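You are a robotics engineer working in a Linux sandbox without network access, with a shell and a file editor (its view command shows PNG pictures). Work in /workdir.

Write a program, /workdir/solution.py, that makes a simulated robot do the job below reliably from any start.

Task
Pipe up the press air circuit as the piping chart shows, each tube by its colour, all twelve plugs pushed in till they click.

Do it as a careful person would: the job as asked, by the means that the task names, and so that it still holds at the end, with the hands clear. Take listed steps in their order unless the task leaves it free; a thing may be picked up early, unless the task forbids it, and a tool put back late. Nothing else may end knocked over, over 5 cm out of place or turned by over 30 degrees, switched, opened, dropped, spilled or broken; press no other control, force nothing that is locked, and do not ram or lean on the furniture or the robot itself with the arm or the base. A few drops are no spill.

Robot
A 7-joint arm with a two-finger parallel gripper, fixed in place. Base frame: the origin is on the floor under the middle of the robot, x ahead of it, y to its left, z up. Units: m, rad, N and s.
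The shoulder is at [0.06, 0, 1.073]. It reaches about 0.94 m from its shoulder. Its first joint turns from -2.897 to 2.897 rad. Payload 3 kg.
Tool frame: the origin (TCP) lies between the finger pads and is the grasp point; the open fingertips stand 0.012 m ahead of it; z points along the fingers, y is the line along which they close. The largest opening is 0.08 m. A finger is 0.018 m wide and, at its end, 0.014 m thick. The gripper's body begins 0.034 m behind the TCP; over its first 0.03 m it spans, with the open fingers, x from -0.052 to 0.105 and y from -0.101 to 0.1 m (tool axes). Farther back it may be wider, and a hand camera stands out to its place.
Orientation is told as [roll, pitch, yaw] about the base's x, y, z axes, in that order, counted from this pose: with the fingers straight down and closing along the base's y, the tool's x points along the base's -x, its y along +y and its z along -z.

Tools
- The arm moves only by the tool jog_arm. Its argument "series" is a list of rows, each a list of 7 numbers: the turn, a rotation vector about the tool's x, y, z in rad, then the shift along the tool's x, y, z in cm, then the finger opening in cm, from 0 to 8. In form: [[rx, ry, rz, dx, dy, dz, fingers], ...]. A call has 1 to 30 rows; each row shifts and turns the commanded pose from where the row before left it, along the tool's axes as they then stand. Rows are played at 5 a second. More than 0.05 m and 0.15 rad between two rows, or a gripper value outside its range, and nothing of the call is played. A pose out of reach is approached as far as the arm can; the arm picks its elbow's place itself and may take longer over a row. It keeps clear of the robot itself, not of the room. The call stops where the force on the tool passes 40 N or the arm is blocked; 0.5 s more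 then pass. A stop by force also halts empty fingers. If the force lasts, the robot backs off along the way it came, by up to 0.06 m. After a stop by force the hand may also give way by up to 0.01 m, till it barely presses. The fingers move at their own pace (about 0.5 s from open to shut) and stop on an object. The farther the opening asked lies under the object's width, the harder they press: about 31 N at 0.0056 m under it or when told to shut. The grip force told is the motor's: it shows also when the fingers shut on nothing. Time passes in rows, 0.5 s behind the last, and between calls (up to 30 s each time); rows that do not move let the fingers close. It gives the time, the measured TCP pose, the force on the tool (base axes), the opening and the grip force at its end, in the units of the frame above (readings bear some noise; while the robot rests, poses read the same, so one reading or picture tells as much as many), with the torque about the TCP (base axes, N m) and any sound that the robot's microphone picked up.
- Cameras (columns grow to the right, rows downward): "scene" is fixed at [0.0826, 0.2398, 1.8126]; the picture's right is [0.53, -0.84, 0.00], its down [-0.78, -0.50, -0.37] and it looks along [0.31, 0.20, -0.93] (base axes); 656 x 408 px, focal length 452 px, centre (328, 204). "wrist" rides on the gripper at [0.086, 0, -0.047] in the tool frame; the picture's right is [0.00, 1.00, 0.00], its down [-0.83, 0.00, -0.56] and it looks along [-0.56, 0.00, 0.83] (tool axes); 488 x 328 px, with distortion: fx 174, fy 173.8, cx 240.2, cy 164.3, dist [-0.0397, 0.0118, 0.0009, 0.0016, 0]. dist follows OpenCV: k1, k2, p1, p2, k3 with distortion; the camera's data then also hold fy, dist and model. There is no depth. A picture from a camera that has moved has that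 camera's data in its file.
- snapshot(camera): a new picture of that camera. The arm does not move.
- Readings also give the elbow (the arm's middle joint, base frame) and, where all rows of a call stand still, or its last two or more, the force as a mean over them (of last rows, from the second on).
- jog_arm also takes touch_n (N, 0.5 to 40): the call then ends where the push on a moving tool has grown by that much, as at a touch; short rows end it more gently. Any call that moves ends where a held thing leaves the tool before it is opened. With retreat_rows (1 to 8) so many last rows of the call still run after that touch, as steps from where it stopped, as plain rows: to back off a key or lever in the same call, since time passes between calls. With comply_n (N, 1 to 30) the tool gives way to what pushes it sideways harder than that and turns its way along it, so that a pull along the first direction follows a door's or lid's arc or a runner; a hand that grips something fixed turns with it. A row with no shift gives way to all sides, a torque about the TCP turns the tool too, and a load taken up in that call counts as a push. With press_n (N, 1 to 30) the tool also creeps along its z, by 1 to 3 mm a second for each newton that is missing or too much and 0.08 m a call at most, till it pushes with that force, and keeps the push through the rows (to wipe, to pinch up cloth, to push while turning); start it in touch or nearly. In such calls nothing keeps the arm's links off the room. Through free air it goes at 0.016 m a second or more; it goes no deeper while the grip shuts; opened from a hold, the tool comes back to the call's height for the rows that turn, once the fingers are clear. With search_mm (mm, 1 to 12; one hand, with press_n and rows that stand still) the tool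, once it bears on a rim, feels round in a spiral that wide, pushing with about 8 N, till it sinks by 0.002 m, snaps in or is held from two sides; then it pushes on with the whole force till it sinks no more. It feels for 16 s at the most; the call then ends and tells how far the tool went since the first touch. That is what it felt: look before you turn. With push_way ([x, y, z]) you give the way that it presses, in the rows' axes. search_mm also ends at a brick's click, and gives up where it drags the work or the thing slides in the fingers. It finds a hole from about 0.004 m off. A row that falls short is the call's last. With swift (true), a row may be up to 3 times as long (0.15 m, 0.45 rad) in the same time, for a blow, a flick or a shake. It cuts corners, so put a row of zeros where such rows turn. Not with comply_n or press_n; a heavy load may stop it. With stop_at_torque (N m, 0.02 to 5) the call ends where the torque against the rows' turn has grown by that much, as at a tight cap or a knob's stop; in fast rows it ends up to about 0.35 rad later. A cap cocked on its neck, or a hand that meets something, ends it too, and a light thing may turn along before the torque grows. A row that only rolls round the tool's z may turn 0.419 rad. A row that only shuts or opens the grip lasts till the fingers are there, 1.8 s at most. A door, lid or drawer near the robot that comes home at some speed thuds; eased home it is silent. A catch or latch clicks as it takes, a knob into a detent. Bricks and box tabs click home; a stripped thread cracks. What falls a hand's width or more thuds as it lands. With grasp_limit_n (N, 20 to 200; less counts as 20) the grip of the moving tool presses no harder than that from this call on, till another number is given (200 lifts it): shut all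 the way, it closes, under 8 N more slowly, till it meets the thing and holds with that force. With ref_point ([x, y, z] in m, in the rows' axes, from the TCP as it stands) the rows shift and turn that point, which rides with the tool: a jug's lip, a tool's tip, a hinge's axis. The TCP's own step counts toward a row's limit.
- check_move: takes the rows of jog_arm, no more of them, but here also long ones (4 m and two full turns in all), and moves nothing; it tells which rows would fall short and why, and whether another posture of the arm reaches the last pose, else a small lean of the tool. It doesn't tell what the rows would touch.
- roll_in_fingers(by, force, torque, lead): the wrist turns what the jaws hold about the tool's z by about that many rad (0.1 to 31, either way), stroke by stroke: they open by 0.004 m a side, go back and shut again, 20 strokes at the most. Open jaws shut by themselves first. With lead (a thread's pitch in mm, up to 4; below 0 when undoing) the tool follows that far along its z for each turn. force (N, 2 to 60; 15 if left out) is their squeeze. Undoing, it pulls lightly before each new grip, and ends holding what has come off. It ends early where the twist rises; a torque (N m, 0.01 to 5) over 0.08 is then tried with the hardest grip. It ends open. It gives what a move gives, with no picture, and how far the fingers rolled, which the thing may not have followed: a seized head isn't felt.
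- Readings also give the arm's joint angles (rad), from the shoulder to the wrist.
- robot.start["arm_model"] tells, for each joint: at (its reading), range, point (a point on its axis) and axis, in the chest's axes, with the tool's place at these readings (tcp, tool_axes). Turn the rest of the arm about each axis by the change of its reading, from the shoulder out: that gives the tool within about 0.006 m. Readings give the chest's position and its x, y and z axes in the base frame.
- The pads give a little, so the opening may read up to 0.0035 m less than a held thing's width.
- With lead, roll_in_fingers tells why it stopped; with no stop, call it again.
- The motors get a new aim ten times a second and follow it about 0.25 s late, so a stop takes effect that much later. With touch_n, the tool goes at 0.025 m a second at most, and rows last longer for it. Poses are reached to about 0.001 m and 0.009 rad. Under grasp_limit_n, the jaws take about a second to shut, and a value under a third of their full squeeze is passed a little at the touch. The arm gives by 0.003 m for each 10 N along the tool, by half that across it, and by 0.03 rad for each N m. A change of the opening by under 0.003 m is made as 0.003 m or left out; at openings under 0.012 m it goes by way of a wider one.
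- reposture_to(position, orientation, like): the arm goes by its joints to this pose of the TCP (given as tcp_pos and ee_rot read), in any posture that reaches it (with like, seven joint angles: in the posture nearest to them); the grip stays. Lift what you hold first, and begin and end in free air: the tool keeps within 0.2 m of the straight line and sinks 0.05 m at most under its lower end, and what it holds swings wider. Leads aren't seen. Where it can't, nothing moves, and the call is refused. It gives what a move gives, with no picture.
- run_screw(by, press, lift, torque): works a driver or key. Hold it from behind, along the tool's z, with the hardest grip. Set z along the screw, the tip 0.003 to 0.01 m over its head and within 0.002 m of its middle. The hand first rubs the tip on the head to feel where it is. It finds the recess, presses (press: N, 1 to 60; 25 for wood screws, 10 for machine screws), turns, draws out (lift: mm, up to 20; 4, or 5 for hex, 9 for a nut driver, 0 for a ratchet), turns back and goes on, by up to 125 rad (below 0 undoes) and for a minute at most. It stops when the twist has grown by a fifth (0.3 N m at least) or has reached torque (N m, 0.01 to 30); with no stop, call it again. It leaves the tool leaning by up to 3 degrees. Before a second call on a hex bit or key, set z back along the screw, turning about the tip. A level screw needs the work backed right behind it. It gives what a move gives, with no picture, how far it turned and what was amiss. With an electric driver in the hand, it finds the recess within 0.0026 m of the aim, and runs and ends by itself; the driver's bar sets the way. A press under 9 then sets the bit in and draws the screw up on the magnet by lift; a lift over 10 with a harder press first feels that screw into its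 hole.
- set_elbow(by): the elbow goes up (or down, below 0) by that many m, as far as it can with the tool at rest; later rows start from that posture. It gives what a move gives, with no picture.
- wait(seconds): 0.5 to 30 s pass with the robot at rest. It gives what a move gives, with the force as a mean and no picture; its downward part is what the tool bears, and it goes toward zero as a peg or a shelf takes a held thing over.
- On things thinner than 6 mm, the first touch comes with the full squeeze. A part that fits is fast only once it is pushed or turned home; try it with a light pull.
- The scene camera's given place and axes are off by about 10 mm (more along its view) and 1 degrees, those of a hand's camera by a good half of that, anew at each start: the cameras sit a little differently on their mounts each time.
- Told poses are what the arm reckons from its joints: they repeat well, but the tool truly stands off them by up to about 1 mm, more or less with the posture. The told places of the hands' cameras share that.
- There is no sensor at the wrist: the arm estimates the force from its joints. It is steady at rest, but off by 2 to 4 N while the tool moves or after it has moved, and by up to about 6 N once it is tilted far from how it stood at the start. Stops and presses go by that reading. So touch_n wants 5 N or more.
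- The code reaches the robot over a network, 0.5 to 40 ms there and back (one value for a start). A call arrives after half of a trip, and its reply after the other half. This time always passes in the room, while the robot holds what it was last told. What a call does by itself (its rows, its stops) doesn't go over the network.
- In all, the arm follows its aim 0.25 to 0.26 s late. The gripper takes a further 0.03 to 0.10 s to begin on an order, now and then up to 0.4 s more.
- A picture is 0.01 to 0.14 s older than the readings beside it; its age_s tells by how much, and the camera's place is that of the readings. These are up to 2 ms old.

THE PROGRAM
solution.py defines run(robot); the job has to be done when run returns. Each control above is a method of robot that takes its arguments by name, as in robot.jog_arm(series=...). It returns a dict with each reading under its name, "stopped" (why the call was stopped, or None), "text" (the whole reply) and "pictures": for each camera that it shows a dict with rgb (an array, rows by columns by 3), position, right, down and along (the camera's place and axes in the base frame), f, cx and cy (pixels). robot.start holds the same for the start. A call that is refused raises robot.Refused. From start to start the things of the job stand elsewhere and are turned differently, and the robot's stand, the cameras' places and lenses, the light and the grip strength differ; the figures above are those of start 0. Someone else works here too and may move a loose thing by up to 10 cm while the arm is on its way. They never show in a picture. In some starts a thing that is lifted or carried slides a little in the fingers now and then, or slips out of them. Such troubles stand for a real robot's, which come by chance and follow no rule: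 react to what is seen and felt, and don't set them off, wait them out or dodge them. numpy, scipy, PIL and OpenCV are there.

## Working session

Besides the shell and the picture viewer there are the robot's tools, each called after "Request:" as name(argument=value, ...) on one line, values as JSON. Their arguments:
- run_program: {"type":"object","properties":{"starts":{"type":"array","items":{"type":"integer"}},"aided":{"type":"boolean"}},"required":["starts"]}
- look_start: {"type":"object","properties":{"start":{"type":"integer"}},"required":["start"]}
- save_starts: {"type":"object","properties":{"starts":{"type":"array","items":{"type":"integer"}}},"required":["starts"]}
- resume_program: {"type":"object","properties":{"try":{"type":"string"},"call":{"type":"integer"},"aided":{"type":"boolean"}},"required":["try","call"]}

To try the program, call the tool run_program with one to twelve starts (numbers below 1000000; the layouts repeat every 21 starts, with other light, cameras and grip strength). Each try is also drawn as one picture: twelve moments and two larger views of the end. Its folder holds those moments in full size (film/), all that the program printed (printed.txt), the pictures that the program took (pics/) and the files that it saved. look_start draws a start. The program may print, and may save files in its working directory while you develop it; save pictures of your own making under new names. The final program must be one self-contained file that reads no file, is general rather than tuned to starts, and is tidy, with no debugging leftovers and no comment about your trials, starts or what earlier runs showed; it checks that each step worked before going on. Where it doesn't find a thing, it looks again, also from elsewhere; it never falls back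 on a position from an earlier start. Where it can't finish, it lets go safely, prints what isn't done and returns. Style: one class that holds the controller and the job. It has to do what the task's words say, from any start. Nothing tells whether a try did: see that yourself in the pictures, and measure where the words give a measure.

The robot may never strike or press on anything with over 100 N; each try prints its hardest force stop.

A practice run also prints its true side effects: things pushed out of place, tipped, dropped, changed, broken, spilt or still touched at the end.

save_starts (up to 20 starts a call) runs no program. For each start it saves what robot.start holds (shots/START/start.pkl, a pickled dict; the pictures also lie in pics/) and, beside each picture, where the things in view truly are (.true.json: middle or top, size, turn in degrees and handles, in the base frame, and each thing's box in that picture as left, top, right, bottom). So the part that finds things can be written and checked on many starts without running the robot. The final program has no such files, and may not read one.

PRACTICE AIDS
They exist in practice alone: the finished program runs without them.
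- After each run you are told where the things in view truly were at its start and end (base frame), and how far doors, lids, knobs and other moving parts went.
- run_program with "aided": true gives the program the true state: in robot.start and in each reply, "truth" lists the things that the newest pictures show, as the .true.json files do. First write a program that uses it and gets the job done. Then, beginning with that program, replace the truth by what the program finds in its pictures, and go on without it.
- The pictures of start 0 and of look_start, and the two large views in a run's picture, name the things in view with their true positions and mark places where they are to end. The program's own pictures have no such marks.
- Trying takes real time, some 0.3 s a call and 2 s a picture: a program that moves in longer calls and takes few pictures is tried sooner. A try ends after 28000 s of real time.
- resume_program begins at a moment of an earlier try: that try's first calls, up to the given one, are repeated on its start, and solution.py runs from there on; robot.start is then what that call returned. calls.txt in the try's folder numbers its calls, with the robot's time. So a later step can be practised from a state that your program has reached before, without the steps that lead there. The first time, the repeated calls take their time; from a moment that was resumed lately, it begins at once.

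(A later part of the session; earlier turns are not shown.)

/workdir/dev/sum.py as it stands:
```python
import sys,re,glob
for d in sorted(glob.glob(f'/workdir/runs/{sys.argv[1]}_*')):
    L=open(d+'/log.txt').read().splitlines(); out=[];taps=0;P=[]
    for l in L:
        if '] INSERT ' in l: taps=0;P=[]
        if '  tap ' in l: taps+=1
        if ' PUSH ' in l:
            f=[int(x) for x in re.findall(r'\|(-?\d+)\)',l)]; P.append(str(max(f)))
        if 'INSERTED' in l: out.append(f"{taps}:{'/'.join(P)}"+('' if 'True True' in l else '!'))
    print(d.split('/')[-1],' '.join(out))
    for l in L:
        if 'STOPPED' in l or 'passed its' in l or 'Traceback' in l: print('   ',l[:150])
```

Request:
run_program(starts=[1,2,3,5,6,7])

```text
start 1: the program ran to its end; ended at 813 s after 558 calls; force stops 0; side effects: none; picture: runs/016_start1/film.png
truly, at the start (base frame, m): yellow air tube middle [0.482, 0.428, 0.744]; yellow plug middle [0.52, 0.577, 0.747], turned 165.0 degrees; yellow plug middle [0.444, 0.279, 0.747], turned -14.0 degrees; blue air tube middle [0.409, 0.323, 0.744]; blue plug middle [0.439, 0.474, 0.747], turned -11.0 degrees; blue plug middle [0.379, 0.173, 0.747], turned 168.0 degrees; red air tube middle [0.507, 0.264, 0.744]; red plug middle [0.553, 0.41, 0.747], turned 162.0 degrees; red plug middle [0.46, 0.118, 0.747], turned -17.0 degrees; green air tube middle [0.402, -0.135, 0.744]; green plug middle [0.394, 0.019, 0.747], turned 3.0 degrees; green plug middle [0.409, -0.288, 0.747], turned -178.0 degrees; black air tube middle [0.567, -0.214, 0.744]; black plug middle [0.553, -0.061, 0.747], turned 7.0 degrees; black plug middle [0.576, -0.367, 0.747], turned -179.0 degrees; white air tube middle [0.583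, -0.067, 0.747]
truly, at the end (base frame, m): yellow air tube middle [0.592, 0.312, 0.771]; yellow plug middle [0.67, 0.245, 0.776], turned 90.0 degrees; yellow plug middle [0.67, 0.37, 0.776], turned 91.0 degrees; blue air tube middle [0.59, 0.176, 0.769]; blue plug middle [0.67, 0.131, 0.776], turned 53.0 degrees; blue plug middle [0.671, 0.209, 0.776], turned 90.0 degrees; red air tube middle [0.595, 0.36, 0.768]; red plug middle [0.67, 0.43, 0.776], turned -98.0 degrees; red plug middle [0.67, 0.281, 0.776], turned -157.0 degrees; green air tube middle [0.603, -0.114, 0.767]; green plug middle [0.671, -0.025, 0.775], turned -74.0 degrees; green plug middle [0.671, -0.209, 0.776], turned 146.0 degrees; black air tube middle [0.589, -0.101, 0.77]; black plug middle [0.67, -0.061, 0.776], turned -87.0 degrees; black plug middle [0.671, -0.15, 0.776], turned -109.0 degrees; white air tube middle [0.589, 0.045, 0.775]
seated 12 calls 558 t 813 cpu 30 the arm did not get there; looking again|the arm did not get there; looking again|the arm did not get there; looking again|the arm did not get there; looking again|laying the blue tube where its plugs are free|laying the red tube where its plugs are free|green plug gave no click in tray valve A

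start 2: the program ran to its end; ended at 758 s after 524 calls; force stops 0; side effects: none; picture: runs/016_start2/film.png
truly, at the start (base frame, m): yellow air tube middle [0.182, 0.662, 0.744]; yellow plug middle [0.038, 0.717, 0.747], turned -112.0 degrees; yellow plug middle [0.325, 0.607, 0.747], turned 69.0 degrees; blue air tube middle [0.18, 0.608, 0.746]; blue plug middle [0.12, 0.749, 0.747], turned -151.0 degrees; blue plug middle [0.241, 0.467, 0.748], turned 8.0 degrees; red air tube middle [0.222, 0.553, 0.746]; red plug middle [0.077, 0.604, 0.748], turned -104.0 degrees; red plug middle [0.365, 0.499, 0.747], turned 64.0 degrees; green air tube middle [0.45, 0.25, 0.747]; green plug middle [0.377, 0.385, 0.747], turned -148.0 degrees; green plug middle [0.522, 0.114, 0.747], turned 24.0 degrees; black air tube middle [0.428, 0.26, 0.744]; black plug middle [0.286, 0.318, 0.747], turned 65.0 degrees; black plug middle [0.574, 0.212, 0.747], turned -107.0 degrees; white air tube middle [0.533, 0.297, 0.744]
truly, at the end (base frame, m): yellow air tube middle [0.304, 0.604, 0.772]; yellow plug middle [0.407, 0.612, 0.776], turned 122.0 degrees; yellow plug middle [0.319, 0.701, 0.776], turned 130.0 degrees; blue air tube middle [0.405, 0.497, 0.774]; blue plug middle [0.488, 0.531, 0.776], turned 139.0 degrees; blue plug middle [0.432, 0.586, 0.776], turned 133.0 degrees; red air tube middle [0.278, 0.635, 0.772]; red plug middle [0.277, 0.743, 0.776], turned 136.0 degrees; red plug middle [0.381, 0.638, 0.776], turned 132.0 degrees; green air tube middle [0.617, 0.306, 0.769]; green plug middle [0.598, 0.421, 0.776], turned 138.0 degrees; green plug middle [0.728, 0.291, 0.776], turned 131.0 degrees; black air tube middle [0.594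, 0.31, 0.775]; black plug middle [0.686, 0.333, 0.776], turned -40.0 degrees; black plug middle [0.623, 0.396, 0.776], turned 123.0 degrees; white air tube middle [0.484, 0.421, 0.769]
seated 12 calls 524 t 758 cpu 26 the yellow plug did not go into ram valve B; putting it back|laying the green tube where its plugs are free|laying the green tube where its plugs are free

start 3: the program ran to its end; ended at 802 s after 548 calls; force stops 0; side effects: none; picture: runs/016_start3/film.png
truly, at the start (base frame, m): yellow air tube middle [0.257, 0.539, 0.744]; yellow plug middle [0.116, 0.599, 0.747], turned -110.0 degrees; yellow plug middle [0.391, 0.465, 0.747], turned 56.0 degrees; blue air tube middle [0.153, 0.513, 0.744]; blue plug middle [0.057, 0.633, 0.747], turned 39.0 degrees; blue plug middle [0.248, 0.392, 0.747], turned -142.0 degrees; red air tube middle [0.193, 0.597, 0.748]; red plug middle [0.122, 0.734, 0.747], turned 25.0 degrees; red plug middle [0.265, 0.461, 0.747], turned -150.0 degrees; green air tube middle [0.404, 0.211, 0.744]; green plug middle [0.295, 0.319, 0.747], turned 46.0 degrees; green plug middle [0.513, 0.103, 0.747], turned -136.0 degrees; black air tube middle [0.49, 0.278, 0.744]; black plug middle [0.386, 0.391, 0.747], turned 43.0 degrees; black plug middle [0.593, 0.165, 0.747], turned -138.0 degrees; white air tube middle [0.556, 0.37, 0.744]
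truly, at the end (base frame, m): yellow air tube middle [0.275, 0.633, 0.774]; yellow plug middle [0.371, 0.647, 0.776], turned -51.0 degrees; yellow plug middle [0.283, 0.736, 0.776], turned -43.0 degrees; blue air tube middle [0.363, 0.542, 0.769]; blue plug middle [0.452, 0.567, 0.776], turned 130.0 degrees; blue plug middle [0.397, 0.622, 0.776], turned 134.0 degrees; red air tube middle [0.24, 0.672, 0.773]; red plug middle [0.346, 0.673, 0.776], turned -46.0 degrees; red plug middle [0.24, 0.778, 0.776], turned -45.0 degrees; green air tube middle [0.578, 0.345, 0.768]; green plug middle [0.563, 0.456, 0.776], turned -35.0 degrees; green plug middle [0.694, 0.327, 0.776], turned 151.0 degrees; black air tube middle [0.558, 0.345, 0.771]; black plug middle [0.588, 0.431, 0.776], turned -44.0 degrees; black plug middle [0.651, 0.368, 0.776], turned -139.0 degrees; white air tube middle [0.448, 0.456, 0.768]
seated 12 calls 548 t 802 cpu 29 drawing the white tube away from the blocks|the blue plug did not go into manifold RAM; putting it back|laying the green tube where its plugs are free|laying the blue tube where its plugs are free|laying the blue tube where its plugs are free

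start 5: the program ran to its end; ended at 644 s after 443 calls; force stops 0; side effects: none; picture: runs/016_start5/film.png
truly, at the start (base frame, m): yellow air tube middle [0.172, 0.465, 0.744]; yellow plug middle [0.101, 0.601, 0.747], turned -154.0 degrees; yellow plug middle [0.243, 0.329, 0.747], turned 28.0 degrees; blue air tube middle [0.404, 0.375, 0.745]; blue plug middle [0.262, 0.434, 0.747], turned -113.0 degrees; blue plug middle [0.546, 0.316, 0.747], turned 51.0 degrees; red air tube middle [0.317, 0.581, 0.744]; red plug middle [0.2, 0.679, 0.747], turned -131.0 degrees; red plug middle [0.435, 0.482, 0.747], turned 50.0 degrees; green air tube middle [0.661, 0.097, 0.744]; green plug middle [0.55, 0.204, 0.747], turned 138.0 degrees; green plug middle [0.761, -0.019, 0.747], turned -174.0 degrees; black air tube middle [0.57, 0.271, 0.744]; black plug middle [0.466, 0.384, 0.747], turned 77.0 degrees; black plug middle [0.672, 0.156, 0.747], turned -140.0 degrees; white air tube middle [0.512, 0.114, 0.744]
truly, at the end (base frame, m): yellow air tube middle [0.34, 0.499, 0.768]; yellow plug middle [0.353, 0.594, 0.776], turned -35.0 degrees; yellow plug middle [0.442, 0.506, 0.776], turned -105.0 degrees; blue air tube middle [0.434, 0.4, 0.77]; blue plug middle [0.523, 0.426, 0.776], turned 134.0 degrees; blue plug middle [0.468, 0.481, 0.776], turned 135.0 degrees; red air tube middle [0.307, 0.534, 0.772]; red plug middle [0.417, 0.532, 0.776], turned 134.0 degrees; red plug middle [0.311, 0.637, 0.776], turned 131.0 degrees; green air tube middle [0.648, 0.204, 0.77]; green plug middle [0.634, 0.315, 0.776], turned -39.0 degrees; green plug middle [0.763, 0.185, 0.776], turned -178.0 degrees; black air tube middle [0.637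, 0.197, 0.773]; black plug middle [0.722, 0.227, 0.776], turned 173.0 degrees; black plug middle [0.659, 0.29, 0.776], turned -38.0 degrees; white air tube middle [0.519, 0.315, 0.769]
seated 12 calls 443 t 644 cpu 25 drawing the red tube away from the blocks|drawing the black tube away from the blocks

start 6: the program ran to its end; ended at 693 s after 471 calls; force stops 1, the hardest at 40 N; side effects: none; picture: runs/016_start6/film.png
truly, at the start (base frame, m): yellow air tube middle [0.071, 0.604, 0.744]; yellow plug middle [-0.011, 0.734, 0.747], turned -149.0 degrees; yellow plug middle [0.153, 0.474, 0.747], turned 33.0 degrees; blue air tube middle [0.269, 0.534, 0.744]; blue plug middle [0.144, 0.623, 0.747], turned 55.0 degrees; blue plug middle [0.394, 0.445, 0.747], turned -126.0 degrees; red air tube middle [0.171, 0.569, 0.744]; red plug middle [0.08, 0.692, 0.747], turned -144.0 degrees; red plug middle [0.263, 0.446, 0.747], turned 37.0 degrees; green air tube middle [0.308, 0.249, 0.744]; green plug middle [0.212, 0.368, 0.747], turned 42.0 degrees; green plug middle [0.404, 0.129, 0.747], turned -144.0 degrees; black air tube middle [0.423, 0.276, 0.748]; black plug middle [0.269, 0.272, 0.752], turned -82.0 degrees; black plug middle [0.576, 0.274, 0.747], turned 88.0 degrees; white air tube middle [0.408, 0.275, 0.745]
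truly, at the end (base frame, m): yellow air tube middle [0.233, 0.604, 0.771]; yellow plug middle [0.336, 0.612, 0.776], turned -33.0 degrees; yellow plug middle [0.248, 0.701, 0.776], turned 141.0 degrees; blue air tube middle [0.328, 0.505, 0.768]; blue plug middle [0.362, 0.587, 0.776], turned -45.0 degrees; blue plug middle [0.417, 0.532, 0.776], turned -153.0 degrees; red air tube middle [0.202, 0.641, 0.769]; red plug middle [0.311, 0.638, 0.776], turned 123.0 degrees; red plug middle [0.206, 0.743, 0.776], turned 133.0 degrees; green air tube middle [0.541, 0.31, 0.769]; green plug middle [0.527, 0.421, 0.776], turned -49.0 degrees; green plug middle [0.657, 0.29, 0.776], turned -165.0 degrees; black air tube middle [0.53, 0.303, 0.774]; black plug middle [0.616, 0.333, 0.776], turned 137.0 degrees; black plug middle [0.553, 0.396, 0.776], turned 133.0 degrees; white air tube middle [0.42, 0.413, 0.772]
seated 12 calls 471 t 693 cpu 27 laying the red tube where its plugs are free|laying the green tube where its plugs are free|laying the green tube where its plugs are free|drawing the blue tube away from the blocks

start 7: the program ran to its end; ended at 752 s after 529 calls; force stops 0; side effects: none; picture: runs/016_start7/film.png
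truly, at the start (base frame, m): yellow air tube middle [0.187, 0.353, 0.744]; yellow plug middle [0.062, 0.442, 0.747], turned -127.0 degrees; yellow plug middle [0.312, 0.263, 0.747], turned 55.0 degrees; blue air tube middle [0.166, 0.628, 0.744]; blue plug middle [0.084, 0.757, 0.747], turned 33.0 degrees; blue plug middle [0.249, 0.498, 0.747], turned -148.0 degrees; red air tube middle [0.302, 0.434, 0.744]; red plug middle [0.166, 0.506, 0.747], turned -119.0 degrees; red plug middle [0.438, 0.363, 0.747], turned 63.0 degrees; green air tube middle [0.458, 0.052, 0.744]; green plug middle [0.362, 0.173, 0.747], turned 39.0 degrees; green plug middle [0.553, -0.068, 0.747], turned -143.0 degrees; black air tube middle [0.602, 0.139, 0.744]; black plug middle [0.486, 0.239, 0.747], turned 50.0 degrees; black plug middle [0.718, 0.038, 0.747], turned -132.0 degrees; white air tube middle [0.553, 0.252, 0.744]
truly, at the end (base frame, m): yellow air tube middle [0.269, 0.499, 0.767]; yellow plug middle [0.283, 0.595, 0.776], turned -35.0 degrees; yellow plug middle [0.372, 0.506, 0.776], turned -110.0 degrees; blue air tube middle [0.363, 0.4, 0.77]; blue plug middle [0.452, 0.425, 0.776], turned 128.0 degrees; blue plug middle [0.397, 0.481, 0.776], turned 132.0 degrees; red air tube middle [0.237, 0.534, 0.771]; red plug middle [0.346, 0.531, 0.776], turned 135.0 degrees; red plug middle [0.241, 0.638, 0.776], turned 138.0 degrees; green air tube middle [0.577, 0.205, 0.768]; green plug middle [0.563, 0.316, 0.776], turned -30.0 degrees; green plug middle [0.693, 0.185, 0.776], turned -107.0 degrees; black air tube middle [0.559, 0.205, 0.771]; black plug middle [0.651, 0.227, 0.776], turned 131.0 degrees; black plug middle [0.588, 0.29, 0.776], turned 135.0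 degrees; white air tube middle [0.449, 0.315, 0.769]
seated 12 calls 529 t 752 cpu 25 drawing the blue tube away from the blocks|drawing the white tube away from the blocks|green plug gave no click in tray valve A
```

```bash
cd /workdir && python dev/sum.py 016; grep -h "CHART" runs/016_*/log.txt | cut -c1-220; for s in 1 2 3 5 6 7; do grep GAP runs/016_start$s/log.txt | sed 's/.*GAP//' | tr -s ' ' | tr '\n' ';'; echo; done; grep -B3 -A1 "did not get there" runs/016_start1/log.txt | cut -c1-200
```

```text
016_start1 2:15 2:12 2:17 2:19 2:26 2:17 2:18 2:18 2:9 2:12 2:18 2:15
016_start2 2:14 2:20 2:17 2:19 25:! 2:17 2:17 2:21 2:18 2:8 2:15 3:14 2:11
016_start3 25:! 3:18 2:18 2:12 2:13 3:18 3:16 5:27 2:16 2:8 2:9 2:17 2:12
016_start5 2:20 6:14 2:11 2:16 2:14 2:15 2:16 2:20 2:14 3:16 2:13 2:9
016_start6 2:10 2:18 2:15 2:11 2:19 2:16 2:14 2:17 2:13 2:19 2:21 2:19
    [ 333  497.4] LOWER [-227.7 -198.3   14.6 -121.8   20.6    0. ] [ 0.2 -0.4  0.  -0.1 -0.2  0. ] [-0.1 -0.1 -0.2] stopped in row 10: the force on the t
016_start7 2:13 2:18 2:19 2:13 2:23 3:20 4:21 2:19 2:19 2:17 16:21 4:15
[  25   30.5] CHART ('red', 'yellow', 'red', 'yellow', 'blue', 'blue', 'white', 'white', 'green', 'black', 'black', 'green') (array([ 0.2 , -0.06, -0.18]), np.float64(0.5317229107022285))
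[  25   29.2] CHART ('red', 'yellow', 'red', 'yellow', 'blue', 'blue', 'white', 'white', 'green', 'black', 'black', 'green') (array([0.24, 0.05, 0.01]), np.float64(0.5455210006330162))
[  25   29.0] CHART ('red', 'yellow', 'red', 'yellow', 'blue', 'blue', 'white', 'white', 'green', 'black', 'black', 'green') (array([ 0.17, -0.05, -0.07]), np.float64(0.6227671074642179))
[  25   29.6] CHART ('red', 'yellow', 'red', 'yellow', 'blue', 'blue', 'white', 'white', 'green', 'black', 'black', 'green') (array([ 0.19, -0.02,  0.14]), np.float64(0.5818164392452067))
[  25   30.5] CHART ('red', 'yellow', 'red', 'yellow', 'blue', 'blue', 'white', 'white', 'green', 'black', 'black', 'green') (array([ 0.2 , -0.12, -0.11]), np.float64(0.559870691698355))
[  25   29.2] CHART ('red', 'yellow', 'red', 'yellow', 'blue', 'blue', 'white', 'white', 'green', 'black', 'black', 'green') (array([ 0.22, -0.1 , -0.08]), np.float64(0.4466266504599237))
 0 red [ 1. 77.73 0.5 ]; 1 yellow [ 1. 57.4 1.5]; 2 red [ 1. 65.75 2. ]; 3 yellow [ 1. 68.04 2. ]; 4 blue [ 1. 68.19 0. ]; 5 blue [ 0.82 31.47 0. ]; 6 white [ 1. 75.21 2. ]; 7 white [ 1. 59.22 1.5 ]; 8 green [ 0.78 22.4 12. ]; 9 black [ 0.97 74.04 1.5 ]; 10 black [ 0.77 60.22 1. ]; 11 green [ 0.98 50.95 1. ]; 0 red [ 1. 49.05 1. ]; 1 yellow [ 1. 57.06 2. ]; 2 red [ 1. 66.79 1.5 ]; 3 yellow [ 0.97 78.81 2. ]; 4 blue [ 1. 70.84 0.5 ]; 5 blue [ 0.89 55.16 1. ]; 6 white [ 1. 63.09 1.5 ]; 7 white [ 1. 52.27 1. ]; 8 green [ 0.91 34.51 1.5 ]; 9 black [ 0.88 70.65 1.5 ]; 10 black [ 0.77 53.39 1. ]; 11 green [ 0.97 49.06 1. ];
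 0 red [ 1. 76.54 0. ]; 1 yellow [ 1. 62.07 0.5 ]; 2 red [ 0.99 80.94 1.5 ]; 3 yellow [ 0.97 70.9 1.5 ]; 4 blue [ 1. 82.7 1.5]; 5 blue [ 1. 82.02 1. ]; 6 white [ 1. 80.91 1.5 ]; 7 white [ 0.95 66.98 0.5 ]; 8 green [ 0.98 58.83 0.5 ]; 9 black [ 0.91 68. 0.5 ]; 10 black [ 0.89 61.84 1. ]; 11 green [ 0.62 26.59 1.5 ];
 0 red [ 1. 65.49 0.5 ]; 1 yellow [ 1. 72.18 1. ]; 2 red [ 0.98 74.86 1. ]; 3 yellow [ 1. 76.99 2. ]; 4 blue [ 1. 64.79 0.5 ]; 5 blue [ 1. 72.38 0. ]; 6 white [ 1. 72.51 0. ]; 7 white [ 0.97 63.08 1.5 ]; 8 green [ 0.84 39.59 1. ]; 9 black [ 0.98 66.92 0.5 ]; 10 black [ 0.89 65.77 1. ]; 11 green [ 0.94 71.86 0. ];
 0 red [ 1. 70.43 1. ]; 1 yellow [ 1. 71.42 1.5 ]; 2 red [ 1. 67.78 0. ]; 3 yellow [ 1. 59.94 0.5 ]; 4 blue [ 1. 71.2 1. ]; 5 blue [ 0.9 68.71 0. ]; 6 white [ 0.99 73.63 0. ]; 7 white [ 0.94 67.47 1. ]; 8 green [ 0.71 27.09 -0.5 ]; 9 black [ 0.87 65.56 0.5 ]; 10 black [ 0.93 51.05 1. ]; 11 green [ 0.98 42.16 1. ];
 0 red [ 1. 65.14 -0.5 ]; 1 yellow [ 1. 66.12 0.5 ]; 2 red [ 1. 64.03 0.5 ]; 3 yellow [ 1. 68.29 1.5 ]; 4 blue [ 1. 69.38 0.5 ]; 5 blue [ 0.85 41.47 0. ]; 6 white [ 1. 71.21 1. ]; 7 white [ 0.99 42.01 0.5 ]; 8 green [ 0.81 45.61 0.5 ]; 9 black [ 1. 69.37 0.5 ]; 10 black [ 1. 68.75 0. ]; 11 green [ 0.94 59.37 1. ];
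 0 red [ 1. 45.28 1. ]; 1 yellow [ 1. 72.26 1. ]; 2 red [ 1. 67.96 1.5 ]; 3 yellow [ 1. 74.71 1. ]; 4 blue [ 1. 72.92 0.5 ]; 5 blue [ 0.92 64.7 1.5 ]; 6 white [ 1. 68.29 0.5 ]; 7 white [ 0.91 75.17 0.5 ]; 8 green [ 0.78 10.11 12. ]; 9 black [ 0.91 57.53 0. ]; 10 black [ 0.81 51.96 0.5 ]; 11 green [ 0.9 42.61 0.5 ]; 0 red [ 1. 36.09 0.5 ]; 1 yellow [ 1. 58.34 1.5 ]; 2 red [ 1. 52.97 1. ]; 3 yellow [ 1. 66.57 1.5 ]; 4 blue [ 1. 64.54 0.5 ]; 5 blue [ 0.96 74.61 1.5 ]; 6 white [ 1. 56.91 1. ]; 7 white [ 0.92 78.61 1. ]; 8 green [ 1. 12.86 1.5 ]; 9 black [ 0.81 63.84 0.5 ]; 10 black [ 0.81 64.05 0.5 ]; 11 green [ 0.89 39.61 1.5 ];
[ 164  228.5] LOWER [-128.5  290.1   14.5   72.3   18.9    0. ] [ 0.4 -0.2  1.2  0.   0.1  0. ] [ 0.2 -1.5  4.1] 
[ 165  229.8] HELD [-128.3  290.    15.7   72.2   19.    -0.1] [-25.86   0.    18.07] 19.0 0.0129 27.7
[ 165  229.8] LAY red 0.171 -56
[ 167  237.3] SAY the arm did not get there; looking again
[ 171  243.0] LOWER [-130.4  185.7   22.   -53.1   14.4   -0.3] [  1.   -4.6 132.3   1.   -1.1  -0.3] [-0.  -0.5 -0.2] 
--
[ 173  245.3] SURVEY
[ 179  254.2] MAP -0.327 {'red': (1, [(-171, 381, 102, 1.26), (-124, 61, 276, 1.25)]), 'yellow': (1, [(-236, 159, 258, 1.36), (-155, 479, 72, 1.32)]), 'blue': (1, [(-302, 55, 258, 1.32), (-237, 372, 7
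[ 179  254.2] MEASURE red [-124.75   61.07    7.  ] 276.0
[ 180  259.3] SAY the arm did not get there; looking again
[ 182  261.4] SURVEY
[ 188  270.5] MAP -0.327 {'red': (1, [(-124, 61, 276, 1.26), (-171, 381, 102, 1.25)]), 'yellow': (1, [(-155, 479, 72, 1.34), (-236, 160, 258, 1.33)]), 'blue': (1, [(-302, 55, 258, 1.3), (-237, 372, 78
[ 188  270.5] MEASURE white [-178.88 -323.96    7.  ] 246.0
[ 192  278.1] FIT [-178.72 -323.38    9.18] [246.42   4.59] 444 truth 
[ 193  279.5] SAY the arm did not get there; looking again
[ 195  281.6] SURVEY
[ 201  291.6] MAP -0.327 {'red': (1, [(-171, 381, 102, 1.25), (-124, 61, 276, 1.25)]), 'yellow': (1, [(-236, 160, 258, 1.34), (-155, 479, 72, 1.31)]), 'blue': (1, [(-302, 55, 258, 1.31), (-237, 372, 7
[ 201  291.6] MEASURE yellow [-155.29  479.41    7.  ] 72.0
[ 202  294.5] SAY the arm did not get there; looking again
[ 204  296.6] SURVEY
```

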